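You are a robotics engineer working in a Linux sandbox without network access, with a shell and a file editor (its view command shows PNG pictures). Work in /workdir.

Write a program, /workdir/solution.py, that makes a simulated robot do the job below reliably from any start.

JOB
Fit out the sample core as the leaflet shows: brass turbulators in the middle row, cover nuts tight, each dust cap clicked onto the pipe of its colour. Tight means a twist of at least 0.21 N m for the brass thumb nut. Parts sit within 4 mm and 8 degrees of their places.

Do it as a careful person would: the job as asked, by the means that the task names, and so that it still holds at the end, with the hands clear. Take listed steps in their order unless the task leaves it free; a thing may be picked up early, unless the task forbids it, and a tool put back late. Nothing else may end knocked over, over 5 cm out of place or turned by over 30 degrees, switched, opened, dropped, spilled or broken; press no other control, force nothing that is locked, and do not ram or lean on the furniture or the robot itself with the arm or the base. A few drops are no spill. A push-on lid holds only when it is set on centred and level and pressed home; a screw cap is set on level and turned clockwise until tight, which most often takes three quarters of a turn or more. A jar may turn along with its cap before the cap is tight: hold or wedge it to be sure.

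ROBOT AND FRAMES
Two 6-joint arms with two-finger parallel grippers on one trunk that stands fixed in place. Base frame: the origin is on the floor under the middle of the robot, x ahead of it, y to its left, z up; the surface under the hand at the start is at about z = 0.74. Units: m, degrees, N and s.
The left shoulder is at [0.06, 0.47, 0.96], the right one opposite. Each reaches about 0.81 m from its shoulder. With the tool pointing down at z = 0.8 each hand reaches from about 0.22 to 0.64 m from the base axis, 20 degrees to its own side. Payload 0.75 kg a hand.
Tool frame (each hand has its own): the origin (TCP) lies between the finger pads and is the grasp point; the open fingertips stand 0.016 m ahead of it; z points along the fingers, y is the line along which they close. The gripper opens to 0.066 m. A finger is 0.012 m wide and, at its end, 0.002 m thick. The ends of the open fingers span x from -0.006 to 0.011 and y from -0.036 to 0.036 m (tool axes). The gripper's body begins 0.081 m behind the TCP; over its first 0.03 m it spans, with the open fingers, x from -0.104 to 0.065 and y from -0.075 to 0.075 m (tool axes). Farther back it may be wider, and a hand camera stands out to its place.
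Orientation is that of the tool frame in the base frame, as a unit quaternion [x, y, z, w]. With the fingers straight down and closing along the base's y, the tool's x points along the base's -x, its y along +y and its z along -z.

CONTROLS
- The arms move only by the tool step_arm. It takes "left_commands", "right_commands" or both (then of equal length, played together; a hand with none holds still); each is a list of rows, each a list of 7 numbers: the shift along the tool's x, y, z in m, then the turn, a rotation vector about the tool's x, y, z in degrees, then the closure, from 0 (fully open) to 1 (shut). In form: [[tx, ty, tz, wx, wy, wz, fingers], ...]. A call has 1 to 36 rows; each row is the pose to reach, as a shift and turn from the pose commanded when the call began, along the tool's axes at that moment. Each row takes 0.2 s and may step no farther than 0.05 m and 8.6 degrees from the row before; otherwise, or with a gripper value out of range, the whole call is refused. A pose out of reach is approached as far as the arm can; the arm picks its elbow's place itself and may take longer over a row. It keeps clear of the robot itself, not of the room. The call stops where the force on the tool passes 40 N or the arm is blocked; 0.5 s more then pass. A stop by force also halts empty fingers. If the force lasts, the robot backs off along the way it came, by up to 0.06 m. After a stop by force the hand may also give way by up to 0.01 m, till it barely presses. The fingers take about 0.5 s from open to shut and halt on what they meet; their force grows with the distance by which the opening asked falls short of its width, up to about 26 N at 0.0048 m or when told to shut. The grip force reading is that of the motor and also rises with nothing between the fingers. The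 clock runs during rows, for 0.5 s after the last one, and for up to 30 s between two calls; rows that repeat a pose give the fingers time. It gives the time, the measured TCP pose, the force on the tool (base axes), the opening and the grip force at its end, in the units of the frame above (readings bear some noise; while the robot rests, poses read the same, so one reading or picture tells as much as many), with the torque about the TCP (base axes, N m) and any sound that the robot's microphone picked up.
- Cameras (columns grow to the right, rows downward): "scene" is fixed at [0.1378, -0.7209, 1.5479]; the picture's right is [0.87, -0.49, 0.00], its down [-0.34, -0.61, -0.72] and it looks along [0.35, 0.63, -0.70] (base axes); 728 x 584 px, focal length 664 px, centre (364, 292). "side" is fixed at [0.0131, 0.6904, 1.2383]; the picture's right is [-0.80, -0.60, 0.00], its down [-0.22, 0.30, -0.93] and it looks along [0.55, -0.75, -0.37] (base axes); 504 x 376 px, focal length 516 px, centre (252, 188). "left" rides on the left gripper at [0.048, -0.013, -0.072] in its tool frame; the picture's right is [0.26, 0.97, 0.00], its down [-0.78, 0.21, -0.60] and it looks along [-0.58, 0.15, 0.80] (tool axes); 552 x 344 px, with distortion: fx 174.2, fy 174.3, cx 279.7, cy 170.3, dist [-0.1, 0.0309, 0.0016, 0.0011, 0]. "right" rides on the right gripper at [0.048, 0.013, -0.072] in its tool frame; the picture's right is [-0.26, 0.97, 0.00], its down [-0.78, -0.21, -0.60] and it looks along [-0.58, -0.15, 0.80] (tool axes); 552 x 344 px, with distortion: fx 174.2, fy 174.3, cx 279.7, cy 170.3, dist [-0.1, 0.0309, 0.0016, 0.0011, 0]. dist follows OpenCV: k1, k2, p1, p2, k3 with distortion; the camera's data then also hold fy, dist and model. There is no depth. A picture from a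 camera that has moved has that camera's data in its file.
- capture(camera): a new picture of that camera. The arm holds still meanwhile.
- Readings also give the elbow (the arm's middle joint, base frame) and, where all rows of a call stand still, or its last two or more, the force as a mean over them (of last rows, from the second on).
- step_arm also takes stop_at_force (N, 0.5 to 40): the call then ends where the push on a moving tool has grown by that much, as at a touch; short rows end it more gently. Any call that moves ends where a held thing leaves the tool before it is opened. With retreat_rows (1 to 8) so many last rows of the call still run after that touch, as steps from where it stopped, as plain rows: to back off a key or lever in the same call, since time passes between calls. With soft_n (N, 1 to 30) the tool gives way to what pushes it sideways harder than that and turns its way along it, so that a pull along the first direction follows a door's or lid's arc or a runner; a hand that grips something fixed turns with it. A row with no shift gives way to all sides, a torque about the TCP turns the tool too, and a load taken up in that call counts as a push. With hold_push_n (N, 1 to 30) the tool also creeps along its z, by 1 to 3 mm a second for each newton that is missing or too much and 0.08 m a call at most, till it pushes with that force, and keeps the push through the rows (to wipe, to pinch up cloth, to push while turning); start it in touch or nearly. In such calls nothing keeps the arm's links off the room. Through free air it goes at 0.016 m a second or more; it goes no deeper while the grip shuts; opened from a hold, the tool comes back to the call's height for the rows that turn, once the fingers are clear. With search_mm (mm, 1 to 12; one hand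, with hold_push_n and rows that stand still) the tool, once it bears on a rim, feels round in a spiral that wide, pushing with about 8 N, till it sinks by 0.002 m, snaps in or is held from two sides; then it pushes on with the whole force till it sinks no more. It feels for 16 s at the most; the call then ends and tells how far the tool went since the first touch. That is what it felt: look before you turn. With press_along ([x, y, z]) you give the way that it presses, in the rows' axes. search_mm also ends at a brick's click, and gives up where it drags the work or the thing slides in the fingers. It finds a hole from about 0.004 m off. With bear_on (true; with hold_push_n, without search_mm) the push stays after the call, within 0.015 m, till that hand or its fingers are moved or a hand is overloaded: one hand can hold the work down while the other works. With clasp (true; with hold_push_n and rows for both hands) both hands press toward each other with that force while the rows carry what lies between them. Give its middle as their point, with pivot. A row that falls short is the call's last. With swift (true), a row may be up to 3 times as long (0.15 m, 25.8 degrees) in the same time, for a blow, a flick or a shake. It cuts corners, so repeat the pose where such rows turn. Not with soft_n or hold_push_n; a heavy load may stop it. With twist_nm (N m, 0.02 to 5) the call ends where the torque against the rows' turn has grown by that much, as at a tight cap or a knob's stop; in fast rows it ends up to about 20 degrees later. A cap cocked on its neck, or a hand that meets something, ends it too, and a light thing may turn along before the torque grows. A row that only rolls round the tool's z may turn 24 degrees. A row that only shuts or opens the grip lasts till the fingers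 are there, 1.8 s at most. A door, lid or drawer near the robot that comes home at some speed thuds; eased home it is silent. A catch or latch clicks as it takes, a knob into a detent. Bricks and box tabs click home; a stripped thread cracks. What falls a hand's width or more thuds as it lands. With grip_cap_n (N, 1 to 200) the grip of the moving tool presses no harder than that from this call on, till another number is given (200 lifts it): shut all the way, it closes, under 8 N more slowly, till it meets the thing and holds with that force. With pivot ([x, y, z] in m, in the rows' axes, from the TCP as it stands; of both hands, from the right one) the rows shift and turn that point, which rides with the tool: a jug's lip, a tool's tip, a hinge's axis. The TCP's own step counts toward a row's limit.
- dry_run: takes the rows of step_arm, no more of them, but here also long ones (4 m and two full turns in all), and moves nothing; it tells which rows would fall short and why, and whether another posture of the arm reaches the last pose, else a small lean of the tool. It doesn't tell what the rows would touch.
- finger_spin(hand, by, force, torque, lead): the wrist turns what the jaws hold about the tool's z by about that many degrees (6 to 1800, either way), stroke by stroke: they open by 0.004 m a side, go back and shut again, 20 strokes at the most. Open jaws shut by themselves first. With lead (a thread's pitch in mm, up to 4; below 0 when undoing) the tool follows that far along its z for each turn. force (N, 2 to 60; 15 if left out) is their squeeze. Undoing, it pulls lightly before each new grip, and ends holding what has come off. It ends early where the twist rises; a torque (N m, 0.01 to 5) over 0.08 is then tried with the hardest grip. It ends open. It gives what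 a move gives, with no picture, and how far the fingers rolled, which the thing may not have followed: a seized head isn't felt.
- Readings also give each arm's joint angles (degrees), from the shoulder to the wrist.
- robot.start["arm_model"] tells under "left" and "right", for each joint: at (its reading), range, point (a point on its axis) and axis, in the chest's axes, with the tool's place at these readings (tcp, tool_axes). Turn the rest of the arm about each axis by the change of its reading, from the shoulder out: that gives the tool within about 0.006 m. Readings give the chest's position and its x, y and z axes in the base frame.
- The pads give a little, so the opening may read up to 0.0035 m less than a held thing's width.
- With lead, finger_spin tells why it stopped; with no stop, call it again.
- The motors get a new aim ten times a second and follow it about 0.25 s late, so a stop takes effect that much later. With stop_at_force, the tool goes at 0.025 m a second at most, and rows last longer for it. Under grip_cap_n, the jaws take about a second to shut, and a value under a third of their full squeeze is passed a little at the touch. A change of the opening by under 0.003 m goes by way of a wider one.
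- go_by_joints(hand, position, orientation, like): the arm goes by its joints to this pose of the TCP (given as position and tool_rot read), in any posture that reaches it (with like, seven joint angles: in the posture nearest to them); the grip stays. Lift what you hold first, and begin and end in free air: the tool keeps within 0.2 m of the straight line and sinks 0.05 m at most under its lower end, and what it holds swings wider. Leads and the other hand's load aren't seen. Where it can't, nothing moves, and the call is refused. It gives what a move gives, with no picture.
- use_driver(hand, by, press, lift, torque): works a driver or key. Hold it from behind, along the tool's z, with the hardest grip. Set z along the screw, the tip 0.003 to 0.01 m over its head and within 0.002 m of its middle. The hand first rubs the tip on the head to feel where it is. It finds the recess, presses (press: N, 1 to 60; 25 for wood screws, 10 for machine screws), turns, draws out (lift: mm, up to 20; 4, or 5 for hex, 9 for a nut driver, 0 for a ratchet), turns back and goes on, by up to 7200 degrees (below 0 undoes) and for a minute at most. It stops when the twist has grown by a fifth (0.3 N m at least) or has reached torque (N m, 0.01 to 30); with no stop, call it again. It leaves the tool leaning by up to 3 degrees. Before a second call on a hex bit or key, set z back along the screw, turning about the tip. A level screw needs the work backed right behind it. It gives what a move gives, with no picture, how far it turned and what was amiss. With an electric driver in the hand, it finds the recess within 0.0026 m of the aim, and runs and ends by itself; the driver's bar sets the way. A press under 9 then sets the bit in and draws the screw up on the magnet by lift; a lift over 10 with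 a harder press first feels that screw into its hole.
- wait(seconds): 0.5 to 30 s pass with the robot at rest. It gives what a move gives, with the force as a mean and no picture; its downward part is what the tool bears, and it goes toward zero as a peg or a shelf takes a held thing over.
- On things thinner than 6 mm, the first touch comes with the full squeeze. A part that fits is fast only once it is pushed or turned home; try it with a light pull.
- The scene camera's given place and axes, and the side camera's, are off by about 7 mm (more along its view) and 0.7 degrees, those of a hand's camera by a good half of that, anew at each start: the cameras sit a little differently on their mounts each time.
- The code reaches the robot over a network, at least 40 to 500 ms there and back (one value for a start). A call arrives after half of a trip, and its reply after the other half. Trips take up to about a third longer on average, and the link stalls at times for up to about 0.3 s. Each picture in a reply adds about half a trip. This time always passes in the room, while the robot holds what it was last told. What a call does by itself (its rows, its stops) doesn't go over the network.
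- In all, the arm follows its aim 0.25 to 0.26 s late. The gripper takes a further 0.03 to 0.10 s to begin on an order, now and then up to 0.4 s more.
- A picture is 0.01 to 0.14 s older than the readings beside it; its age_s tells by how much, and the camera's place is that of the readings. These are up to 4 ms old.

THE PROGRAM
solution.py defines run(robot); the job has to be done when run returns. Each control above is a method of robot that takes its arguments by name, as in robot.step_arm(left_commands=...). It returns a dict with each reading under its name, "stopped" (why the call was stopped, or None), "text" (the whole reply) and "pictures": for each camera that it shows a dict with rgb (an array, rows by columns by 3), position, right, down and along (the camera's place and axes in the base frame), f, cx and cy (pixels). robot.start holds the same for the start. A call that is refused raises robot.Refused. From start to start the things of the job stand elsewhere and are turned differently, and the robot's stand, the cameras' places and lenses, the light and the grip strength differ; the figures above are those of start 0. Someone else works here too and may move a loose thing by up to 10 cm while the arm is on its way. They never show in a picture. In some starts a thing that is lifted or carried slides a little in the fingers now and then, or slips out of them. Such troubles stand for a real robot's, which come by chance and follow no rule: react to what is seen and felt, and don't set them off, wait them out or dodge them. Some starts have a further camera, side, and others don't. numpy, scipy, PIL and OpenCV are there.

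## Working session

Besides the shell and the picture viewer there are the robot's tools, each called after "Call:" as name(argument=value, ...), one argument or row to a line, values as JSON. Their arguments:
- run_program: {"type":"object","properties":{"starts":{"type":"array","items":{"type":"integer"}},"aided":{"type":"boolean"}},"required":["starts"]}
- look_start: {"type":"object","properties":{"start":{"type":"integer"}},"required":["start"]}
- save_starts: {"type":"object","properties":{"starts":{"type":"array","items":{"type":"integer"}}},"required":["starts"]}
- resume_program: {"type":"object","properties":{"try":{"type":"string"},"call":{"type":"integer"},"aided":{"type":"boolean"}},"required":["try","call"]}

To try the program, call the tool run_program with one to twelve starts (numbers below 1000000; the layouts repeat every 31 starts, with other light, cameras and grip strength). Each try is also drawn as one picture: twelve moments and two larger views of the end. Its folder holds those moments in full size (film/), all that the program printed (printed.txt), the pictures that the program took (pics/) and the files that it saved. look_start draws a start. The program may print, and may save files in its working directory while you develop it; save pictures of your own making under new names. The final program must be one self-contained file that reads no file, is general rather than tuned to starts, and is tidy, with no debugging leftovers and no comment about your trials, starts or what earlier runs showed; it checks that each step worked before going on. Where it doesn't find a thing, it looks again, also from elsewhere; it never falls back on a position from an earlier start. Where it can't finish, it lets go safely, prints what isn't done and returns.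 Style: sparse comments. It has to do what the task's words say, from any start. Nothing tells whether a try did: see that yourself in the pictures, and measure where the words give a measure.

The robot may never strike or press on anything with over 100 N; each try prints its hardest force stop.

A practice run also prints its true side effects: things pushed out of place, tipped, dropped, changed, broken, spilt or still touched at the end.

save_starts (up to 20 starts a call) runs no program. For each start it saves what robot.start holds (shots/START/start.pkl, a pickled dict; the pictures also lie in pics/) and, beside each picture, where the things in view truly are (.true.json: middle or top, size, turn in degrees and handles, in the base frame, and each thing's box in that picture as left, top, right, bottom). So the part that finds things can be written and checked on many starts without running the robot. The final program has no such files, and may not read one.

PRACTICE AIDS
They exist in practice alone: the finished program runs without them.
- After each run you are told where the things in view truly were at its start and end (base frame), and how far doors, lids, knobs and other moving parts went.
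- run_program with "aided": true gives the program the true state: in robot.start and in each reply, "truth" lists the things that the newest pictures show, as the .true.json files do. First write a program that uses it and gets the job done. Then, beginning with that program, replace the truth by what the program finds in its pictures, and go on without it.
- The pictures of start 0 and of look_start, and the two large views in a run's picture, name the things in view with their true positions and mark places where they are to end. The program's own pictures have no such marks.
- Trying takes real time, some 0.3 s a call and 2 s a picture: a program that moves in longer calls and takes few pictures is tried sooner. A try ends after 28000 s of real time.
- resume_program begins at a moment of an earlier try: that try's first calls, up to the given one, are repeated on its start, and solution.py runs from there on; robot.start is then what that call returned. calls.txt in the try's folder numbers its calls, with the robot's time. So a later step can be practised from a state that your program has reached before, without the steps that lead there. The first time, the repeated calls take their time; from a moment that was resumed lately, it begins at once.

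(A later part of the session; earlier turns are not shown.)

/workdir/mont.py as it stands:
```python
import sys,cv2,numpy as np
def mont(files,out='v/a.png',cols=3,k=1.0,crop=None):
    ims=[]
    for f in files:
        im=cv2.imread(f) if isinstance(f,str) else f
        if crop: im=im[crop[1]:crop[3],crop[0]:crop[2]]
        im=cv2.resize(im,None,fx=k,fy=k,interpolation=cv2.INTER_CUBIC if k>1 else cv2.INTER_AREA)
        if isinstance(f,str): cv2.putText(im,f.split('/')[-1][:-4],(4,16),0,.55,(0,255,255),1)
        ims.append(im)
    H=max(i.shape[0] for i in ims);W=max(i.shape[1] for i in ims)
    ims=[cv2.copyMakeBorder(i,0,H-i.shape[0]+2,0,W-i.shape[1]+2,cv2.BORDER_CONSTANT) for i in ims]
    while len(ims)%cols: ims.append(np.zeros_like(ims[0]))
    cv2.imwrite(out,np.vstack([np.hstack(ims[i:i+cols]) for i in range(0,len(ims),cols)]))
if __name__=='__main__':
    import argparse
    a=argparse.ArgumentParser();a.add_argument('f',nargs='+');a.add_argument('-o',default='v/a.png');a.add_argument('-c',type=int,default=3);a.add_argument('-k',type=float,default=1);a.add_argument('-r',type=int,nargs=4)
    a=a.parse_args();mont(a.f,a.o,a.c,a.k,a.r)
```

Call:
run_program(
  starts=[200,201,202,203,204,205,206,207,208,209,210,211],
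)

```text
start 200: the program ran to its end; ended at 1954 s after 984 calls; force stops 0; side effects: none; picture: runs/055_start200/film.png
truly, at the start (base frame, m): steel turbulator middle [0.425, 0.209, 0.786], turned -93.0 degrees; steel turbulator middle [0.433, 0.129, 0.786], turned -84.0 degrees; steel turbulator middle [0.471, 0.213, 0.786], turned -75.0 degrees; steel turbulator middle [0.475, 0.173, 0.786], turned -93.0 degrees; steel turbulator middle [0.521, 0.178, 0.786], turned -84.0 degrees; steel turbulator middle [0.525, 0.138, 0.786], turned -75.0 degrees; steel turbulator middle [0.563, 0.222, 0.786], turned -93.0 degrees; steel turbulator middle [0.567, 0.182, 0.786], turned -84.0 degrees; brass turbulator middle [0.429, 0.169, 0.786], turned -75.0 degrees; brass turbulator middle [0.479, 0.133, 0.786], turned -93.0 degrees; brass turbulator middle [0.517, 0.217, 0.786], turned -84.0 degrees; header gasket middle [0.37, -0.353, 0.757], turned -80.0 degrees; header cover middle [0.658, -0.335, 0.765], turned -88.0 degrees; brass thumb nut middle [0.535, -0.221, 0.747], turned -91.0 degrees; brass thumb nut middle [0.341, -0.064, 0.747], turned 52.0 degrees; red dust cap middle [0.422, -0.187, 0.748], turned -159.0 degrees
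truly, at the end (base frame, m): steel turbulator middle [0.565, -0.05, 0.788], turned -91.0 degrees; steel turbulator middle [0.503, -0.087, 0.788], turned -90.0 degrees; steel turbulator middle [0.568, -0.126, 0.788], turned 85.0 degrees; steel turbulator middle [0.566, -0.012, 0.788], turned -92.0 degrees; steel turbulator middle [0.503, -0.126, 0.788], turned -90.0 degrees; steel turbulator middle [0.502, -0.052, 0.788], turned -89.0 degrees; steel turbulator middle [0.566, -0.089, 0.788], turned -90.0 degrees; steel turbulator middle [0.501, -0.014, 0.788], turned -88.0 degrees; brass turbulator middle [0.535, -0.107, 0.788], turned -90.0 degrees; brass turbulator middle [0.535, -0.071, 0.788], turned -90.0 degrees; brass turbulator middle [0.534, -0.031, 0.788], turned -91.0 degrees; header gasket middle [0.535, -0.07, 0.813], turned -90.0 degrees; header cover middle [0.535, -0.069, 0.839], turned -90.0 degrees; brass thumb nut middle [0.535, 0.015, 0.847], turned -111.0 degrees; brass thumb nut middle [0.535, -0.155, 0.847], turned 76.0 degrees; red dust cap middle [0.535, 0.065, 0.811], turned -122.0 degrees
Trying again: a thumb nut does not take the thread
The core is fitted out.

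start 201: the program ran to its end; ended at 1840 s after 889 calls; force stops 0; side effects: none; picture: runs/055_start201/film.png
truly, at the start (base frame, m): steel turbulator middle [0.513, 0.305, 0.786], turned -116.0 degrees; steel turbulator middle [0.489, 0.229, 0.786], turned -107.0 degrees; steel turbulator middle [0.557, 0.291, 0.786], turned -98.0 degrees; steel turbulator middle [0.545, 0.253, 0.786], turned -116.0 degrees; steel turbulator middle [0.589, 0.239, 0.786], turned -107.0 degrees; steel turbulator middle [0.577, 0.201, 0.786], turned -98.0 degrees; steel turbulator middle [0.645, 0.264, 0.786], turned -116.0 degrees; steel turbulator middle [0.633, 0.226, 0.786], turned -107.0 degrees; brass turbulator middle [0.501, 0.267, 0.786], turned -98.0 degrees; brass turbulator middle [0.533, 0.215, 0.786], turned -116.0 degrees; brass turbulator middle [0.601, 0.277, 0.786], turned -107.0 degrees; header gasket middle [0.522, -0.324, 0.757], turned -82.0 degrees; header cover middle [0.683, -0.334, 0.765], turned -89.0 degrees; brass thumb nut middle [0.544, -0.171, 0.747], turned -117.0 degrees; brass thumb nut middle [0.374, -0.009, 0.747], turned -1.0 degrees; red dust cap middle [0.465, -0.077, 0.748], turned -75.0 degrees
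truly, at the end (base frame, m): header gasket middle [0.585, -0.019, 0.813], turned -90.0 degrees; header cover middle [0.585, -0.019, 0.839], turned -91.0 degrees; brass thumb nut middle [0.585, 0.065, 0.847], turned -89.0 degrees; brass thumb nut middle [0.585, -0.105, 0.847], turned 37.0 degrees; red dust cap middle [0.585, 0.115, 0.811], turned -76.0 degrees; blue dust cap middle [0.585, -0.155, 0.811], turned -123.0 degrees; gasket rest middle [0.522, -0.324, 0.748], turned -82.0 degrees; turbulator stand middle [0.565, 0.245, 0.775], turned -107.0 degrees
Not done: turning 1 of the turbulators' tabs along their rows

start 202: the program ran to its end; ended at 1906 s after 810 calls; force stops 0; side effects: none; picture: runs/055_start202/film.png
truly, at the start (base frame, m): steel turbulator middle [0.444, 0.276, 0.786], turned -138.0 degrees; steel turbulator middle [0.393, 0.214, 0.786], turned -129.0 degrees; steel turbulator middle [0.479, 0.247, 0.786], turned -120.0 degrees; steel turbulator middle [0.454, 0.216, 0.786], turned -138.0 degrees; steel turbulator middle [0.49, 0.187, 0.786], turned -129.0 degrees; steel turbulator middle [0.465, 0.156, 0.786], turned -120.0 degrees; steel turbulator middle [0.551, 0.189, 0.786], turned -138.0 degrees; steel turbulator middle [0.526, 0.158, 0.786], turned -129.0 degrees; brass turbulator middle [0.419, 0.245, 0.786], turned -120.0 degrees; brass turbulator middle [0.429, 0.185, 0.786], turned -138.0 degrees; brass turbulator middle [0.515, 0.218, 0.786], turned -129.0 degrees; header gasket middle [0.435, -0.372, 0.757], turned -60.0 degrees; header cover middle [0.678, -0.4, 0.765], turned -118.0 degrees; brass thumb nut middle [0.382, -0.111, 0.747], turned -101.0 degrees; brass thumb nut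 middle [0.422, -0.215, 0.747], turned -98.0 degrees; red dust cap middle [0.42, -0.019, 0.748], turned -95.0 degrees
truly, at the end (base frame, m): steel turbulator middle [0.501, -0.09, 0.788], turned 91.0 degrees; steel turbulator middle [0.567, -0.127, 0.788], turned -93.0 degrees; steel turbulator middle [0.503, -0.127, 0.788], turned 90.0 degrees; steel turbulator middle [0.502, -0.015, 0.788], turned 91.0 degrees; steel turbulator middle [0.566, -0.012, 0.788], turned 91.0 degrees; brass turbulator middle [0.535, -0.033, 0.788], turned 90.0 degrees; header gasket middle [0.535, -0.07, 0.813], turned -90.0 degrees; header cover middle [0.536, -0.07, 0.839], turned -90.0 degrees; brass thumb nut middle [0.535, -0.155, 0.847], turned -69.0 degrees; brass thumb nut middle [0.535, 0.015, 0.847], turned -32.0 degrees; red dust cap middle [0.535, 0.065, 0.811], turned -82.0 degrees; blue dust cap middle [0.535, -0.205, 0.811], turned -72.0 degrees; gasket rest middle [0.435, -0.372, 0.748], turned -60.0 degrees; turbulator stand middle [0.472, 0.203, 0.775], turned -129.0 degrees
The core is fitted out.

start 203: the program ran to its end; ended at 1748 s after 805 calls; force stops 0; side effects: none; picture: runs/055_start203/film.png
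truly, at the start (base frame, m): steel turbulator middle [0.343, 0.314, 0.786], turned -85.0 degrees; steel turbulator middle [0.362, 0.236, 0.786], turned -76.0 degrees; steel turbulator middle [0.387, 0.325, 0.786], turned -67.0 degrees; steel turbulator middle [0.397, 0.286, 0.786], turned -85.0 degrees; steel turbulator middle [0.442, 0.297, 0.786], turned -76.0 degrees; steel turbulator middle [0.451, 0.258, 0.786], turned -67.0 degrees; steel turbulator middle [0.477, 0.347, 0.786], turned -85.0 degrees; steel turbulator middle [0.486, 0.308, 0.786], turned -76.0 degrees; brass turbulator middle [0.352, 0.275, 0.786], turned -67.0 degrees; brass turbulator middle [0.407, 0.247, 0.786], turned -85.0 degrees; brass turbulator middle [0.432, 0.336, 0.786], turned -76.0 degrees; header gasket middle [0.489, -0.247, 0.757], turned -86.0 degrees; header cover middle [0.685, -0.282, 0.765], turned 92.0 degrees; brass thumb nut middle [0.434, 0.093, 0.747], turned 17.0 degrees; brass thumb nut middle [0.428, 0.029, 0.747], turned -156.0 degrees; red dust cap middle [0.377, -0.101, 0.748], turned -52.0 degrees
truly, at the end (base frame, m): steel turbulator middle [0.503, 0.048, 0.788], turned -90.0 degrees; steel turbulator middle [0.566, 0.048, 0.788], turned -87.0 degrees; steel turbulator middle [0.566, 0.01, 0.788], turned -90.0 degrees; steel turbulator middle [0.502, -0.027, 0.788], turned -90.0 degrees; steel turbulator middle [0.502, 0.012, 0.788], turned -90.0 degrees; brass turbulator middle [0.533, 0.03, 0.788], turned -90.0 degrees; brass turbulator middle [0.534, 0.068, 0.788], turned -90.0 degrees; header gasket middle [0.535, 0.03, 0.813], turned -90.0 degrees; header cover middle [0.535, 0.029, 0.839], turned 90.0 degrees; brass thumb nut middle [0.535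, 0.115, 0.847], turned 32.0 degrees; brass thumb nut middle [0.535, -0.055, 0.847], turned -114.0 degrees; red dust cap middle [0.535, 0.165, 0.811], turned -22.0 degrees; blue dust cap middle [0.535, -0.105, 0.811], turned -103.0 degrees; turbulator stand middle [0.414, 0.298, 0.775], turned -77.0 degrees; gasket rest middle [0.489, -0.247, 0.748], turned -86.0 degrees; sample core leaflet middle [0.753, 0.219, 0.873], turned -75.0 degrees
The core is fitted out.

start 204: the program ran to its end; ended at 1582 s after 826 calls; force stops 1, the hardest at 40 N; side effects: none; picture: runs/055_start204/film.png
truly, at the start (base frame, m): steel turbulator middle [0.479, 0.34, 0.786], turned -102.0 degrees; steel turbulator middle [0.476, 0.26, 0.786], turned -93.0 degrees; steel turbulator middle [0.525, 0.338, 0.786], turned -84.0 degrees; steel turbulator middle [0.524, 0.298, 0.786], turned -102.0 degrees; steel turbulator middle [0.57, 0.296, 0.786], turned -93.0 degrees; steel turbulator middle [0.568, 0.256, 0.786], turned -84.0 degrees; steel turbulator middle [0.617, 0.334, 0.786], turned -102.0 degrees; steel turbulator middle [0.615, 0.294, 0.786], turned -93.0 degrees; brass turbulator middle [0.478, 0.3, 0.786], turned -84.0 degrees; brass turbulator middle [0.522, 0.258, 0.786], turned -102.0 degrees; brass turbulator middle [0.571, 0.336, 0.786], turned -93.0 degrees; header gasket middle [0.366, -0.214, 0.757], turned -82.0 degrees; header cover middle [0.679, -0.277, 0.765], turned -123.0 degrees; brass thumb nut middle [0.381, 0.126, 0.747], turned -3.0 degrees; brass thumb nut middle [0.521, -0.131, 0.747], turned 173.0 degrees; red dust cap middle [0.429, 0.048, 0.748], turned -67.0 degrees
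truly, at the end (base frame, m): steel turbulator middle [0.566, -0.028, 0.788], turned -89.0 degrees; steel turbulator middle [0.569, 0.011, 0.788], turned -90.0 degrees; steel turbulator middle [0.504, 0.012, 0.788], turned -90.0 degrees; steel turbulator middle [0.566, 0.048, 0.788], turned -90.0 degrees; steel turbulator middle [0.502, -0.027, 0.788], turned -90.0 degrees; steel turbulator middle [0.566, 0.085, 0.788], turned -89.0 degrees; steel turbulator middle [0.502, 0.088, 0.788], turned -90.0 degrees; steel turbulator middle [0.503, 0.05, 0.788], turned -90.0 degrees; brass turbulator middle [0.535, 0.029, 0.788], turned -90.0 degrees; brass turbulator middle [0.534, -0.009, 0.788], turned -90.0 degrees; brass turbulator middle [0.535, 0.069, 0.788], turned -90.0 degrees; header gasket middle [0.536, 0.03, 0.813], turned -90.0 degrees; header cover middle [0.536, 0.03, 0.839], turned -90.0 degrees; brass thumb nut middle [0.535, 0.115, 0.847], turned 38.0 degrees; brass thumb nut middle [0.535, -0.055, 0.847], turned -174.0 degrees; red dust cap middle [0.535, 0.165, 0.811], turned -76.0 degrees
Trying again: the blue cap is not as it was seen
The core is fitted out.

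start 205: the program ran to its end; ended at 1720 s after 825 calls; force stops 0; side effects: none; picture: runs/055_start205/film.png
truly, at the start (base frame, m): steel turbulator middle [0.385, 0.226, 0.786], turned -75.0 degrees; steel turbulator middle [0.417, 0.152, 0.786], turned -66.0 degrees; steel turbulator middle [0.427, 0.244, 0.786], turned -57.0 degrees; steel turbulator middle [0.443, 0.207, 0.786], turned -75.0 degrees; steel turbulator middle [0.485, 0.226, 0.786], turned -66.0 degrees; steel turbulator middle [0.501, 0.189, 0.786], turned -57.0 degrees; steel turbulator middle [0.512, 0.281, 0.786], turned -75.0 degrees; steel turbulator middle [0.528, 0.244, 0.786], turned -66.0 degrees; brass turbulator middle [0.401, 0.189, 0.786], turned -57.0 degrees; brass turbulator middle [0.459, 0.171, 0.786], turned -75.0 degrees; brass turbulator middle [0.469, 0.262, 0.786], turned -66.0 degrees; header gasket middle [0.39, -0.348, 0.757], turned -58.0 degrees; header cover middle [0.669, -0.359, 0.765], turned -102.0 degrees; brass thumb nut middle [0.442, -0.091, 0.747], turned -84.0 degrees; brass thumb nut middle [0.346, -0.064, 0.747], turned -77.0 degrees; red dust cap middle [0.466, 0.073, 0.748], turned -67.0 degrees
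truly, at the end (base frame, m): steel turbulator middle [0.502, -0.052, 0.788], turned -90.0 degrees; steel turbulator middle [0.502, -0.089, 0.788], turned -90.0 degrees; steel turbulator middle [0.566, -0.05, 0.788], turned -91.0 degrees; steel turbulator middle [0.565, -0.013, 0.788], turned -90.0 degrees; steel turbulator middle [0.503, -0.126, 0.788], turned -90.0 degrees; steel turbulator middle [0.502, -0.014, 0.788], turned -89.0 degrees; steel turbulator middle [0.566, -0.126, 0.788], turned 89.0 degrees; steel turbulator middle [0.567, -0.088, 0.788], turned -90.0 degrees; brass turbulator middle [0.535, -0.031, 0.788], turned -91.0 degrees; brass turbulator middle [0.535, -0.069, 0.788], turned -90.0 degrees; brass turbulator middle [0.535, -0.106, 0.788], turned -90.0 degrees; header gasket middle [0.535, -0.071, 0.813], turned -90.0 degrees; header cover middle [0.536, -0.071, 0.839], turned -90.0 degrees; brass thumb nut middle [0.535, 0.015, 0.847], turned -60.0 degrees; brass thumb nut middle [0.535, -0.155, 0.847], turned -56.0 degrees; red dust cap middle [0.535, 0.065, 0.811], turned -146.0 degrees
Trying again: the cover has moved
The core is fitted out.

start 206: the program ran to its end; ended at 1790 s after 883 calls; force stops 1, the hardest at 40 N; side effects: none; picture: runs/055_start206/film.png
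truly, at the start (base frame, m): steel turbulator middle [0.505, 0.31, 0.786], turned -106.0 degrees; steel turbulator middle [0.495, 0.23, 0.786], turned -97.0 degrees; steel turbulator middle [0.55, 0.304, 0.786], turned -88.0 degrees; steel turbulator middle [0.546, 0.265, 0.786], turned -106.0 degrees; steel turbulator middle [0.591, 0.259, 0.786], turned -97.0 degrees; steel turbulator middle [0.587, 0.219, 0.786], turned -88.0 degrees; steel turbulator middle [0.642, 0.293, 0.786], turned -106.0 degrees; steel turbulator middle [0.637, 0.254, 0.786], turned -97.0 degrees; brass turbulator middle [0.5, 0.27, 0.786], turned -88.0 degrees; brass turbulator middle [0.541, 0.225, 0.786], turned -106.0 degrees; brass turbulator middle [0.596, 0.299, 0.786], turned -97.0 degrees; header gasket middle [0.401, -0.247, 0.757], turned -94.0 degrees; header cover middle [0.694, -0.239, 0.765], turned -105.0 degrees; brass thumb nut middle [0.379, -0.05, 0.747], turned 43.0 degrees; brass thumb nut middle [0.545, -0.16, 0.747], turned -13.0 degrees; red dust cap middle [0.442, -0.027, 0.748], turned -94.0 degrees
truly, at the end (base frame, m): steel turbulator middle [0.566, -0.028, 0.788], turned -89.0 degrees; steel turbulator middle [0.567, 0.048, 0.788], turned -90.0 degrees; steel turbulator middle [0.566, 0.01, 0.788], turned -90.0 degrees; steel turbulator middle [0.504, 0.013, 0.788], turned -90.0 degrees; steel turbulator middle [0.503, -0.028, 0.788], turned -89.0 degrees; steel turbulator middle [0.566, 0.086, 0.788], turned -89.0 degrees; steel turbulator middle [0.504, 0.05, 0.788], turned -90.0 degrees; steel turbulator middle [0.503, 0.087, 0.788], turned -90.0 degrees; brass turbulator middle [0.534, -0.009, 0.788], turned -89.0 degrees; brass turbulator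 middle [0.534, 0.029, 0.788], turned -90.0 degrees; brass turbulator middle [0.536, 0.068, 0.788], turned -91.0 degrees; header gasket middle [0.534, 0.03, 0.813], turned -90.0 degrees; header cover middle [0.534, 0.029, 0.839], turned -90.0 degrees; brass thumb nut middle [0.535, -0.055, 0.847], turned 95.0 degrees; brass thumb nut middle [0.535, 0.115, 0.847], turned 21.0 degrees; red dust cap middle [0.535, 0.165, 0.811], turned -103.0 degrees
The core is fitted out.

start 207: the program ran to its end; ended at 1856 s after 884 calls; force stops 0; side effects: none; picture: runs/055_start207/film.png
truly, at the start (base frame, m): steel turbulator middle [0.404, 0.217, 0.786], turned -66.0 degrees; steel turbulator middle [0.448, 0.15, 0.786], turned -57.0 degrees; steel turbulator middle [0.443, 0.242, 0.786], turned -48.0 degrees; steel turbulator middle [0.464, 0.208, 0.786], turned -66.0 degrees; steel turbulator middle [0.503, 0.234, 0.786], turned -57.0 degrees; steel turbulator middle [0.525, 0.2, 0.786], turned -48.0 degrees; steel turbulator middle [0.519, 0.292, 0.786], turned -66.0 degrees; steel turbulator middle [0.541, 0.259, 0.786], turned -57.0 degrees; brass turbulator middle [0.426, 0.183, 0.786], turned -48.0 degrees; brass turbulator middle [0.486, 0.175, 0.786], turned -66.0 degrees; brass turbulator middle [0.481, 0.267, 0.786], turned -57.0 degrees; header gasket middle [0.528, -0.34, 0.757], turned -79.0 degrees; header cover middle [0.723, -0.29, 0.765], turned -67.0 degrees; brass thumb nut middle [0.485, -0.054, 0.747], turned -79.0 degrees; brass thumb nut middle [0.48, -0.108, 0.747], turned 1.0 degrees; red dust cap middle [0.481, 0.003, 0.748], turned -116.0 degrees
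truly, at the end (base frame, m): steel turbulator middle [0.616, -0.039, 0.788], turned -90.0 degrees; steel turbulator middle [0.552, -0.04, 0.788], turned -88.0 degrees; steel turbulator middle [0.617, -0.075, 0.788], turned 90.0 degrees; steel turbulator middle [0.616, -0.002, 0.788], turned -90.0 degrees; steel turbulator middle [0.551, -0.076, 0.788], turned -90.0 degrees; steel turbulator middle [0.551, 0.036, 0.788], turned -88.0 degrees; steel turbulator middle [0.617, 0.036, 0.788], turned -91.0 degrees; steel turbulator middle [0.551, -0.001, 0.788], turned -90.0 degrees; brass turbulator middle [0.584, -0.057, 0.788], turned -92.0 degrees; brass turbulator middle [0.585, -0.021, 0.788], turned -89.0 degrees; brass turbulator middle [0.585, 0.017, 0.788], turned -90.0 degrees; header gasket middle [0.585, -0.02, 0.813], turned -90.0 degrees; header cover middle [0.584, -0.021, 0.839], turned -90.0 degrees; brass thumb nut middle [0.585, 0.065, 0.855], turned -122.0 degrees; brass thumb nut middle [0.585, -0.105, 0.847], turned 56.0 degrees; red dust cap middle [0.481, 0.003, 0.748], turned -116.0 degrees
Trying again: the thumb nut is not on its stud
Trying again: no thumb nut is in sight
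Trying again: no thumb nut is in sight
left thumb nut: no thumb nut is in sight
Not done: left thumb nut, red cap, blue cap

start 208: the program ran to its end; ended at 1709 s after 786 calls; force stops 0; side effects: none; picture: runs/055_start208/film.png
truly, at the start (base frame, m): steel turbulator middle [0.447, 0.245, 0.786], turned -70.0 degrees; steel turbulator middle [0.486, 0.175, 0.786], turned -61.0 degrees; steel turbulator middle [0.487, 0.267, 0.786], turned -52.0 degrees; steel turbulator middle [0.507, 0.232, 0.786], turned -70.0 degrees; steel turbulator middle [0.547, 0.255, 0.786], turned -61.0 degrees; steel turbulator middle [0.567, 0.22, 0.786], turned -52.0 degrees; steel turbulator middle [0.568, 0.312, 0.786], turned -70.0 degrees; steel turbulator middle [0.587, 0.277, 0.786], turned -61.0 degrees; brass turbulator middle [0.467, 0.21, 0.786], turned -52.0 degrees; brass turbulator middle [0.526, 0.197, 0.786], turned -70.0 degrees; brass turbulator middle [0.528, 0.29, 0.786], turned -61.0 degrees; header gasket middle [0.47, -0.287, 0.757], turned -88.0 degrees; header cover middle [0.632, -0.311, 0.765], turned -94.0 degrees; brass thumb nut middle [0.25, -0.148, 0.747], turned -55.0 degrees; brass thumb nut middle [0.376, -0.075, 0.747], turned -103.0 degrees; red dust cap middle [0.348, -0.192, 0.748], turned 108.0 degrees
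truly, at the end (base frame, m): steel turbulator middle [0.567, -0.077, 0.788], turned -90.0 degrees; steel turbulator middle [0.567, 0.038, 0.788], turned -91.0 degrees; steel turbulator middle [0.565, -0.039, 0.788], turned -91.0 degrees; steel turbulator middle [0.566, -0.002, 0.788], turned -90.0 degrees; steel turbulator middle [0.501, -0.078, 0.788], turned -90.0 degrees; steel turbulator middle [0.502, -0.04, 0.788], turned -90.0 degrees; steel turbulator middle [0.502, 0.037, 0.788], turned -90.0 degrees; steel turbulator middle [0.502, -0.001, 0.788], turned -90.0 degrees; brass turbulator middle [0.534, -0.057, 0.788], turned -90.0 degrees; brass turbulator middle [0.533, -0.021, 0.788], turned -90.0 degrees; brass turbulator middle [0.533, 0.017, 0.788], turned -90.0 degrees; header gasket middle [0.534, -0.02, 0.813], turned -90.0 degrees; header cover middle [0.535, -0.02, 0.839], turned -90.0 degrees; brass thumb nut middle [0.535, 0.065, 0.847], turned 59.0 degrees; brass thumb nut middle [0.535, -0.105, 0.847], turned -90.0 degrees; red dust cap middle [0.535, 0.115, 0.811], turned 106.0 degrees
The core is fitted out.

start 209: the program ran to its end; ended at 1830 s after 862 calls; force stops 0; side effects: none; picture: runs/055_start209/film.png
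truly, at the start (base frame, m): steel turbulator middle [0.345, 0.264, 0.786], turned -111.0 degrees; steel turbulator middle [0.329, 0.186, 0.786], turned -102.0 degrees; steel turbulator middle [0.39, 0.255, 0.786], turned -93.0 degrees; steel turbulator middle [0.382, 0.216, 0.786], turned -111.0 degrees; steel turbulator middle [0.427, 0.207, 0.786], turned -102.0 degrees; steel turbulator middle [0.419, 0.167, 0.786], turned -93.0 degrees; steel turbulator middle [0.48, 0.236, 0.786], turned -111.0 degrees; steel turbulator middle [0.472, 0.197, 0.786], turned -102.0 degrees; brass turbulator middle [0.337, 0.225, 0.786], turned -93.0 degrees; brass turbulator middle [0.374, 0.177, 0.786], turned -111.0 degrees; brass turbulator middle [0.435, 0.246, 0.786], turned -102.0 degrees; header gasket middle [0.439, -0.301, 0.757], turned -91.0 degrees; header cover middle [0.68, -0.332, 0.765], turned -107.0 degrees; brass thumb nut middle [0.399, -0.091, 0.747], turned -95.0 degrees; brass thumb nut middle [0.414, -0.157, 0.747], turned -4.0 degrees; red dust cap middle [0.409, -0.038, 0.748], turned -108.0 degrees
truly, at the end (base frame, m): steel turbulator middle [0.502, -0.014, 0.788], turned -89.0 degrees; steel turbulator middle [0.502, -0.09, 0.788], turned -88.0 degrees; brass turbulator middle [0.535, -0.07, 0.788], turned -90.0 degrees; header gasket middle [0.535, -0.07, 0.813], turned -90.0 degrees; header cover middle [0.536, -0.07, 0.839], turned -90.0 degrees; brass thumb nut middle [0.535, -0.155, 0.847], turned -58.0 degrees; brass thumb nut middle [0.535, 0.015, 0.847], turned 43.0 degrees; red dust cap middle [0.535, 0.065, 0.811], turned -92.0 degrees; blue dust cap middle [0.535, -0.205, 0.811], turned -120.0 degrees; gasket rest middle [0.439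, -0.301, 0.748], turned -91.0 degrees; turbulator stand middle [0.403, 0.214, 0.775], turned -102.0 degrees
The core is fitted out.

start 210: the program ran to its end; ended at 1940 s after 857 calls; force stops 0; side effects: none; picture: runs/055_start210/film.png
truly, at the start (base frame, m): steel turbulator middle [0.464, 0.226, 0.786], turned -130.0 degrees; steel turbulator middle [0.423, 0.157, 0.786], turned -121.0 degrees; steel turbulator middle [0.504, 0.202, 0.786], turned -112.0 degrees; steel turbulator middle [0.483, 0.168, 0.786], turned -130.0 degrees; steel turbulator middle [0.522, 0.144, 0.786], turned -121.0 degrees; steel turbulator middle [0.502, 0.11, 0.786], turned -112.0 degrees; steel turbulator middle [0.583, 0.155, 0.786], turned -130.0 degrees; steel turbulator middle [0.562, 0.12, 0.786], turned -121.0 degrees; brass turbulator middle [0.444, 0.192, 0.786], turned -112.0 degrees; brass turbulator middle [0.462, 0.134, 0.786], turned -130.0 degrees; brass turbulator middle [0.543, 0.178, 0.786], turned -121.0 degrees; header gasket middle [0.535, -0.446, 0.757], turned -55.0 degrees; header cover middle [0.73, -0.379, 0.765], turned -84.0 degrees; brass thumb nut middle [0.535, -0.277, 0.747], turned -108.0 degrees; brass thumb nut middle [0.433, -0.215, 0.747], turned -66.0 degrees; red dust cap middle [0.336, -0.211, 0.748], turned -152.0 degrees
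truly, at the end (base frame, m): header gasket middle [0.535, -0.119, 0.813], turned -90.0 degrees; header cover middle [0.536, -0.119, 0.839], turned -90.0 degrees; brass thumb nut middle [0.535, -0.035, 0.847], turned -92.0 degrees; brass thumb nut middle [0.535, -0.205, 0.847], turned -29.0 degrees; red dust cap middle [0.535, 0.015, 0.811], turned -101.0 degrees; blue dust cap middle [0.535, -0.255, 0.811], turned -73.0 degrees; gasket rest middle [0.535, -0.446, 0.748], turned -55.0 degrees; turbulator stand middle [0.502, 0.158, 0.775], turned -122.0 degrees
The core is fitted out.

start 211: the program ran to its end; ended at 1655 s after 819 calls; force stops 1, the hardest at 40 N; side effects: none; picture: runs/055_start211/film.png
truly, at the start (base frame, m): steel turbulator middle [0.464, 0.305, 0.786], turned -93.0 degrees; steel turbulator middle [0.472, 0.226, 0.786], turned -84.0 degrees; steel turbulator middle [0.509, 0.31, 0.786], turned -75.0 degrees; steel turbulator middle [0.513, 0.27, 0.786], turned -93.0 degrees; steel turbulator middle [0.559, 0.275, 0.786], turned -84.0 degrees; steel turbulator middle [0.563, 0.235, 0.786], turned -75.0 degrees; steel turbulator middle [0.601, 0.319, 0.786], turned -93.0 degrees; steel turbulator middle [0.605, 0.279, 0.786], turned -84.0 degrees; brass turbulator middle [0.468, 0.265, 0.786], turned -75.0 degrees; brass turbulator middle [0.517, 0.23, 0.786], turned -93.0 degrees; brass turbulator middle [0.555, 0.315, 0.786], turned -84.0 degrees; header gasket middle [0.557, -0.317, 0.757], turned -102.0 degrees; header cover middle [0.734, -0.293, 0.765], turned -93.0 degrees; brass thumb nut middle [0.291, -0.086, 0.747], turned -125.0 degrees; brass thumb nut middle [0.478, -0.156, 0.747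], turned -121.0 degrees; red dust cap middle [0.398, 0.036, 0.748], turned 58.0 degrees
truly, at the end (base frame, m): steel turbulator middle [0.566, -0.077, 0.788], turned -90.0 degrees; steel turbulator middle [0.566, 0.038, 0.788], turned -91.0 degrees; steel turbulator middle [0.566, -0.038, 0.788], turned -91.0 degrees; steel turbulator middle [0.566, -0.002, 0.788], turned -90.0 degrees; steel turbulator middle [0.502, -0.078, 0.788], turned -88.0 degrees; steel turbulator middle [0.503, -0.04, 0.788], turned -89.0 degrees; steel turbulator middle [0.502, 0.037, 0.788], turned -90.0 degrees; steel turbulator middle [0.503, -0.002, 0.788], turned -90.0 degrees; brass turbulator middle [0.534, -0.059, 0.788], turned -90.0 degrees; brass turbulator middle [0.533, -0.021, 0.788], turned -91.0 degrees; brass turbulator middle [0.534, 0.017, 0.788], turned -89.0 degrees; header gasket middle [0.535, -0.02, 0.813], turned -90.0 degrees; header cover middle [0.535, -0.021, 0.839], turned -90.0 degrees; brass thumb nut middle [0.535, 0.065, 0.855], turned -18.0 degrees; brass thumb nut middle [0.535, -0.105, 0.847], turned -85.0 degrees; red dust cap middle [0.398, 0.036, 0.748], turned 58.0 degrees
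Trying again: a part slipped from the left hand
Trying again: no thumb nut is in sight
Trying again: no thumb nut is in sight
left thumb nut: no thumb nut is in sight
Not done: left thumb nut, red cap, blue cap
```

```bash
cd /workdir && ls runs/055_start207 && for s in 207 211; do echo == $s; wc -l runs/055_start$s/calls.txt; tail -75 runs/055_start$s/calls.txt | cut -c1-200; done
```

```text
calls.txt
film
film.png
pics
printed.txt
solution.py
== 207
884 runs/055_start207/calls.txt
810 1710.3 s capture
811 1713.2 s step_arm
812 1716.2 s step_arm
813 1716.4 s capture
814 1720.6 s step_arm
815 1722.4 s step_arm
816 1722.6 s capture
817 1724.5 s step_arm
818 1726.9 s step_arm
819 1727.2 s capture
820 1728.9 s step_arm
821 1730.6 s step_arm
822 1732.8 s step_arm
823 1736.2 s step_arm
824 1736.4 s capture
825 1739.0 s step_arm
826 1739.3 s capture
827 1742.2 s step_arm
828 1742.4 s capture
829 1746.1 s step_arm
830 1750.8 s step_arm
831 1751.0 s capture
832 1753.7 s step_arm
833 1753.9 s capture
834 1757.3 s step_arm
835 1759.9 s step_arm
836 1760.1 s capture
837 1762.8 s step_arm
838 1767.0 s step_arm
839 1767.2 s capture
840 1771.2 s step_arm
841 1774.0 s step_arm
842 1774.2 s capture
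843 1777.1 s step_arm
844 1779.9 s step_arm
845 1780.1 s capture
846 1784.1 s step_arm
847 1785.8 s step_arm
848 1786.0 s capture
849 1787.9 s step_arm
850 1790.0 s step_arm
851 1790.3 s capture
852 1793.0 s step_arm
853 1796.2 s step_arm
854 1796.4 s capture
855 1798.8 s step_arm
856 1799.0 s capture
857 1801.9 s step_arm
858 1802.1 s capture
859 1805.8 s step_arm
860 1810.6 s step_arm
861 1810.8 s capture
862 1813.5 s step_arm
863 1813.7 s capture
864 1817.3 s step_arm
865 1819.8 s step_arm
866 1820.1 s capture
867 1822.7 s step_arm
868 1826.8 s step_arm
869 1827.0 s capture
870 1830.9 s step_arm
871 1833.6 s step_arm
872 1833.9 s capture
873 1837.0 s step_arm
874 1839.9 s step_arm
875 1840.2 s capture
876 1844.0 s step_arm
877 1845.7 s step_arm
878 1846.0 s capture
879 1847.8 s step_arm
880 1850.0 s step_arm
881 1850.2 s capture
882 1851.9 s step_arm
883 1853.7 s step_arm
884 1856.0 s step_arm
== 211
819 runs/055_start211/calls.txt
745 1512.3 s capture
746 1515.0 s step_arm
747 1517.6 s step_arm
748 1517.8 s capture
749 1521.1 s step_arm
750 1523.0 s step_arm
751 1523.2 s capture
752 1525.1 s step_arm
753 1527.6 s step_arm
754 1527.8 s capture
755 1529.4 s step_arm
756 1531.2 s step_arm
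757 1533.8 s step_arm
758 1536.6 s step_arm
759 1536.8 s capture
760 1539.3 s step_arm
761 1539.6 s capture
762 1543.0 s step_arm
763 1543.3 s capture
764 1547.1 s step_arm
765 1550.3 s step_arm
766 1550.5 s capture
767 1553.5 s step_arm
768 1553.7 s capture
769 1557.0 s step_arm
770 1559.9 s step_arm
771 1560.1 s capture
772 1563.1 s step_arm
773 1566.9 s step_arm
774 1567.2 s capture
775 1571.1 s step_arm
776 1573.5 s step_arm
777 1573.8 s capture
778 1576.5 s step_arm
779 1579.7 s step_arm
780 1580.0 s capture
781 1583.3 s step_arm
782 1585.1 s step_arm
783 1585.4 s capture
784 1587.4 s step_arm
785 1589.8 s step_arm
786 1590.0 s capture
787 1592.6 s step_arm
788 1595.3 s step_arm
789 1595.7 s capture
790 1598.2 s step_arm
791 1598.5 s capture
792 1602.0 s step_arm
793 1602.3 s capture
794 1606.2 s step_arm
795 1609.4 s step_arm
796 1609.6 s capture
797 1612.6 s step_arm
798 1612.9 s capture
799 1616.2 s step_arm
800 1619.0 s step_arm
801 1619.3 s capture
802 1622.3 s step_arm
803 1626.1 s step_arm
804 1626.4 s capture
805 1630.4 s step_arm
806 1632.8 s step_arm
807 1633.0 s capture
808 1635.7 s step_arm
809 1638.4 s step_arm
810 1638.6 s capture
811 1642.0 s step_arm
812 1643.9 s step_arm
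813 1644.2 s capture
814 1646.1 s step_arm
815 1648.5 s step_arm
816 1648.8 s capture
817 1650.4 s step_arm
818 1652.3 s step_arm
819 1654.9 s step_arm
```

```bash
cd /workdir && for s in 207 211; do echo == $s; grep capture runs/055_start$s/calls.txt | awk '$1>520 && $1<810{printf "%s ",$1}'; echo; ls runs/055_start$s/pics | grep png | tail -75 | tr '\n' ' '; echo; done; sed -n 770,806p runs/055_start207/calls.txt | tr '\n' ';'; echo;  sed -n 695,742p runs/055_start211/calls.txt | tr '\n' ';'; grep -n "def mont" -A8 dev.py; grep -h "NOTE span\|NOTE first" runs/054_start*/log.txt | sed -E 's/ +/ /g' | cut -c1-75 | head -60
```

```text
== 207
627 637 650 665 680 700 702 704 707 709 712 715 718 721 724 727 730 732 734 737 739 742 745 748 751 754 757 762 764 766 769 771 774 777 780 783 786 789 792 794 796 799 801 804 807 
542_left.png 545_left.png 548_right.png 557_right.png 683_left.png 693_left.png 707_left.png 722_left.png 738_left.png 758_right.png 760_right.png 762_right.png 765_left.png 767_left.png 770_right.png 774_left.png 777_right.png 780_left.png 783_right.png 786_left.png 789_right.png 791_right.png 793_right.png 796_left.png 798_left.png 801_right.png 804_left.png 807_right.png 810_left.png 813_right.png 817_left.png 822_right.png 824_right.png 826_right.png 829_left.png 831_left.png 834_right.png 837_left.png 840_right.png 843_left.png 846_right.png 849_left.png 852_right.png 854_right.png 856_right.png 860_left.png 862_left.png 865_right.png 868_left.png 871_right.png 874_left.png 877_right.png 880_left.png 885_right.png 887_right.png 889_right.png 892_left.png 894_left.png 897_right.png 900_left.png 903_right.png 907_left.png 910_right.png 913_left.png 916_right.png 918_right.png 920_right.png 923_left.png 925_left.png 928_right.png 931_left.png 934_right.png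 937_left.png 940_right.png 943_left.png 
== 211
599 607 622 635 637 639 642 644 647 650 653 656 659 662 665 667 669 672 674 677 680 683 686 689 692 697 699 701 704 706 709 712 715 718 721 724 727 729 731 734 736 739 742 745 748 751 754 759 761 763 766 768 771 774 777 780 783 786 789 791 793 796 798 801 804 807 
518_left.png 521_left.png 523_left.png 526_left.png 530_right.png 539_right.png 658_left.png 666_left.png 682_left.png 695_right.png 697_right.png 699_right.png 702_left.png 704_left.png 707_right.png 710_left.png 714_right.png 717_left.png 720_right.png 723_left.png 726_right.png 728_right.png 730_right.png 733_left.png 735_left.png 738_right.png 741_left.png 744_right.png 748_left.png 751_right.png 754_left.png 759_right.png 761_right.png 763_right.png 766_left.png 768_left.png 771_right.png 774_left.png 777_right.png 780_left.png 783_right.png 787_left.png 790_right.png 792_right.png 794_right.png 797_left.png 799_left.png 802_right.png 805_left.png 808_right.png 811_left.png 814_right.png 817_left.png 822_right.png 824_right.png 826_right.png 830_left.png 832_left.png 835_right.png 838_left.png 841_right.png 844_left.png 847_right.png 850_left.png 853_right.png 855_right.png 857_right.png 860_left.png 862_left.png 865_right.png 868_left.png 872_right.png 875_left.png 878_right.png 881_left.png 
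770 1628.9 s step_arm;771 1629.1 s capture;772 1632.8 s step_arm;773 1635.5 s step_arm;774 1635.7 s capture;775 1638.4 s step_arm;776 1642.3 s step_arm;777 1642.5 s capture;778 1646.4 s step_arm;779 1649.1 s step_arm;780 1649.3 s capture;781 1652.2 s step_arm;782 1655.3 s step_arm;783 1655.5 s capture;784 1659.4 s step_arm;785 1661.2 s step_arm;786 1661.4 s capture;787 1663.3 s step_arm;788 1665.4 s step_arm;789 1665.7 s capture;790 1668.3 s step_arm;791 1671.7 s step_arm;792 1671.9 s capture;793 1674.6 s step_arm;794 1674.8 s capture;795 1677.7 s step_arm;796 1677.9 s capture;797 1681.7 s step_arm;798 1686.4 s step_arm;799 1686.6 s capture;800 1689.3 s step_arm;801 1689.6 s capture;802 1693.2 s step_arm;803 1695.8 s step_arm;804 1696.0 s capture;805 1698.7 s step_arm;806 1702.9 s step_arm;
695 1412.3 s step_arm;696 1415.1 s step_arm;697 1415.4 s capture;698 1417.9 s step_arm;699 1418.2 s capture;700 1421.5 s step_arm;701 1422.0 s capture;702 1425.7 s step_arm;703 1430.6 s step_arm;704 1430.9 s capture;705 1433.8 s step_arm;706 1434.2 s capture;707 1437.5 s step_arm;708 1440.3 s step_arm;709 1440.6 s capture;710 1443.5 s step_arm;711 1447.1 s step_arm;712 1447.4 s capture;713 1451.3 s step_arm;714 1453.7 s step_arm;715 1454.0 s capture;716 1456.8 s step_arm;717 1459.4 s step_arm;718 1459.6 s capture;719 1463.2 s step_arm;720 1465.0 s step_arm;721 1465.2 s capture;722 1467.2 s step_arm;723 1469.6 s step_arm;724 1469.9 s capture;725 1472.4 s step_arm;726 1475.2 s step_arm;727 1475.5 s capture;728 1477.9 s step_arm;729 1478.2 s capture;730 1481.5 s step_arm;731 1481.8 s capture;732 1485.5 s step_arm;733 1488.8 s step_arm;734 1489.0 s capture;735 1492.0 s step_arm;736 1492.3 s capture;737 1495.6 s step_arm;738 1498.4 s step_arm;739 1498.7 s capture;740 1501.7 s step_arm;741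 1505.5 s step_arm;742 1505.7 s capture;[503] NOTE first [ 0.45 0.31 -1.84] op 26.5 Fo [ -9. -11. 3.] M [0.29, -0.1
[506] NOTE span 0.8 [ 0.42 0.14 -1.52] op 26.5 Fo [ -8. -11. -1.] M [0.14, 
[649] NOTE first [ 1.33 0.74 -1.63] op 27.0 Fo [-17. 7. -0.] M [-0.09, -0.2
[652] NOTE span 0.6 [ 1.32 0.66 -1.75] op 27.0 Fo [-12. 4. -2.] M [-0.11, -
[494] NOTE first [ 1.34 0.18 -1.43] op 26.7 Fo [-8. -6. 1.] M [-0.01, -0.09
[497] NOTE span 0.5 [ 1.26 0.21 -1.33] op 26.7 Fo [-8. -7. -4.] M [0.2, -0.
[790] NOTE first [-0.91 -1.04 -1.15] op 26.3 Fo [-11. 5. 2.] M [-0.16, -0.1
[793] NOTE span 0.5 [-1. -1.11 -1.14] op 26.3 Fo [-12. 6. -0.] M [-0.16, -0
[476] NOTE first [ 0.18 -1.42 -2.04] op 26.8 Fo [-11. -11. 4.] M [0.11, 0.0
[479] NOTE span 0.4 [ 0.46 -1.23 -2.08] op 26.4 Fo [-14. -14. 3.] M [0.01, 
[658] NOTE first [ 1.2 0.9 -0.8] op 26.3 Fo [-15. 7. 2.] M [-0.05, -0.16, 0
[661] NOTE span 0.9 [ 0.99 0.96 -0.87] op 26.3 Fo [-14. 6. -0.] M [-0.17, -
[510] NOTE first [-0.92 0.65 -0.8 ] op 26.7 Fo [-12. -8. -1.] M [0.29, -0.2
[513] NOTE span 0.5 [-1.01 0.59 -0.6 ] op 27.0 Fo [-11. -7. -3.] M [0.18, -
[631] NOTE first [ 0.23 2.17 -0.75] op 26.0 Fo [-14. 10. 3.] M [-0.03, -0.1
[634] NOTE span 0.8 [ 0.15 2.11 -0.86] op 26.0 Fo [-14. 11. 1.] M [-0.06, 0
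[560] NOTE first [ 1.65 -1.52 -1.06] op 26.8 Fo [-10. -10. -1.] M [0.25, -0
[563] NOTE span 0.7 [ 1.5 -1.86 -1.32] op 26.9 Fo [-11. -12. -2.] M [0.21, 
[711] NOTE first [ 1.04 1.3 -1.61] op 26.6 Fo [-8. 4. 1.] M [-0.01, -0.29, 
[714] NOTE span 0.8 [ 1.1 1.31 -1.62] op 26.6 Fo [-11. 7. -1.] M [-0.05, -0
[524] NOTE first [-0.29 -0.24 -1.41] op 26.3 Fo [-6. -9. 2.] M [0.16, -0.06
[527] NOTE span 0.8 [-0.14 -0.3 -1.6 ] op 26.3 Fo [-10. -13. -0.] M [0.22, 
[669] NOTE first [ 0.9 -1.05 -2.25] op 26.5 Fo [-15. 7. 2.] M [0.08, -0.16,
[672] NOTE span 0.3 [ 1. -1.46 -2.36] op 26.5 Fo [-15. 8. 0.] M [-0.02, -0.
[486] NOTE first [-0.13 -0.03 -1.73] op 26.3 Fo [-6. -8. 1.] M [-0.03, -0.0
[489] NOTE span 0.5 [-0.07 0.07 -1.9 ] op 26.3 Fo [-10. -12. -2.] M [0.11, 
[614] NOTE first [ 1.98 0.68 -0.62] op 26.4 Fo [-9. 4. 0.] M [-0.08, -0.18,
[617] NOTE span 0.4 [ 1.86 0.59 -1. ] op 26.6 Fo [-10. 5. -3.] M [-0.26, -0
[513] NOTE first [-0.74 0.78 -1.48] op 26.8 Fo [-13. -13. 3.] M [0.1, -0.01
[516] NOTE span 0.8 [-0.81 0.67 -1.38] op 26.7 Fo [-10. -10. -0.] M [0.11, 
[660] NOTE first [-2.09 0.76 0.05] op 26.6 Fo [-12. 5. 2.] M [0.06, -0.17, 
[663] NOTE span 0.5 [-1.9 0.55 0. ] op 26.6 Fo [-19. 10. -0.] M [-0.09, -0.
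[518] NOTE first [ 0.78 0.08 -0.8 ] op 26.4 Fo [ -8. -11. 1.] M [0.15, -0.0
[521] NOTE span 0.8 [ 0.78 0.17 -0.89] op 26.3 Fo [ -8. -12. -4.] M [0.24, 
[666] NOTE first [-0.11 0.95 -2.73] op 26.5 Fo [-21. 14. 1.] M [0.07, -0.27
[669] NOTE span 0.5 [-0.23 0.73 -2.82] op 26.5 Fo [-19. 15. -2.] M [-0.15, 
[514] NOTE first [ 0.58 -1.29 -1.94] op 26.6 Fo [-10. -11. 1.] M [0.12, -0.
[517] NOTE span 0.8 [ 0.68 -1.45 -1.82] op 26.6 Fo [ -9. -11. -2.] M [0.19,
[644] NOTE first [ 1.11 1.36 -1.59] op 26.4 Fo [-9. 5. -1.] M [-0.09, -0.2,
[647] NOTE span 0.7 [ 1. 1.43 -1.61] op 26.4 Fo [-9. 6. -2.] M [-0.14, -0.1
[556] NOTE first [ 1.88 -1.72 -1.24] op 26.5 Fo [-5. -6. -1.] M [0.05, -0.2
[559] NOTE span 0.2 [ 1.86 -1.66 -1.44] op 26.5 Fo [-7. -7. -4.] M [0.2, -0
[676] NOTE first [-0.64 -0.04 -1.92] op 26.5 Fo [-12. -14. 3.] M [0.24, -0.
[679] NOTE span 0.5 [-0.65 0.1 -2.03] op 26.5 Fo [ -8. -13. -0.] M [0.25, -
[590] NOTE first [ 1.26 -2.62 -2.74] op 26.1 Fo [-13. -12. 8.] M [0.17, -0.
[593] NOTE span 0.4 [ 1.24 -2.76 -3.25] op 26.1 Fo [-13. -12. 5.] M [0.08, 
[730] NOTE first [ 1.05 2.2 -0.49] op 26.3 Fo [-14. 9. 8.] M [-0.08, -0.14,
[733] NOTE span 1.0 [ 0.84 2.49 -0.47] op 26.3 Fo [-9. 5. 3.] M [-0.23, -0.
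```

```bash
cd /workdir && awk '$1>=670 && $1<=700{printf "%s %s %s; ",$1,$2,$4}' runs/055_start207/calls.txt; echo; awk '$1>=605 && $1<=636{printf "%s %s %s; ",$1,$2,$4}' runs/055_start211/calls.txt; echo; python - <<'E'
import cv2,numpy as np
ims=[]
for s,ns in ((207,'707_left 722_left 738_left 765_left 767_left 770_right'),(211,'658_left 666_left 682_left 699_right 702_left 704_left')):
    for n in ns.split():
        im=cv2.imread(f'runs/055_start{s}/pics/{n}.png');cv2.putText(im,f'{s} {n}',(4,16),0,.55,(0,255,255),2);ims.append(im)
cv2.imwrite('v/a.png',np.vstack([np.hstack(ims[i:i+3]) for i in range(0,12,3)]))
E
```

```text
670 1415.5 step_arm; 671 1416.6 step_arm; 672 1417.7 step_arm; 673 1418.9 step_arm; 674 1424.2 step_arm; 675 1429.2 step_arm; 676 1430.8 step_arm; 677 1433.9 step_arm; 678 1435.5 step_arm; 679 1441.4 step_arm; 680 1441.6 capture; 681 1443.0 step_arm; 682 1444.4 step_arm; 683 1445.7 step_arm; 684 1447.0 step_arm; 685 1448.1 step_arm; 686 1453.5 step_arm; 687 1458.4 step_arm; 688 1460.0 step_arm; 689 1461.7 step_arm; 690 1463.3 step_arm; 691 1464.8 step_arm; 692 1466.0 step_arm; 693 1472.0 step_arm; 694 1473.7 step_arm; 695 1475.3 step_arm; 696 1476.8 step_arm; 697 1478.8 step_arm; 698 1484.5 step_arm; 699 1487.7 step_arm; 700 1487.9 capture; 
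605 1234.2 step_arm; 606 1241.1 step_arm; 607 1241.5 capture; 608 1242.9 step_arm; 609 1244.1 step_arm; 610 1245.3 step_arm; 611 1246.5 step_arm; 612 1247.6 step_arm; 613 1248.9 step_arm; 614 1250.1 step_arm; 615 1251.3 step_arm; 616 1252.6 step_arm; 617 1259.0 step_arm; 618 1260.5 step_arm; 619 1262.5 step_arm; 620 1264.2 step_arm; 621 1272.0 step_arm; 622 1272.2 capture; 623 1273.7 step_arm; 624 1274.9 step_arm; 625 1276.0 step_arm; 626 1277.2 step_arm; 627 1278.4 step_arm; 628 1279.6 step_arm; 629 1281.3 step_arm; 630 1282.2 go_by_joints; 631 1283.8 step_arm; 632 1285.6 step_arm; 633 1290.6 step_arm; 634 1293.4 step_arm; 635 1293.7 capture; 636 1296.2 step_arm; 
```

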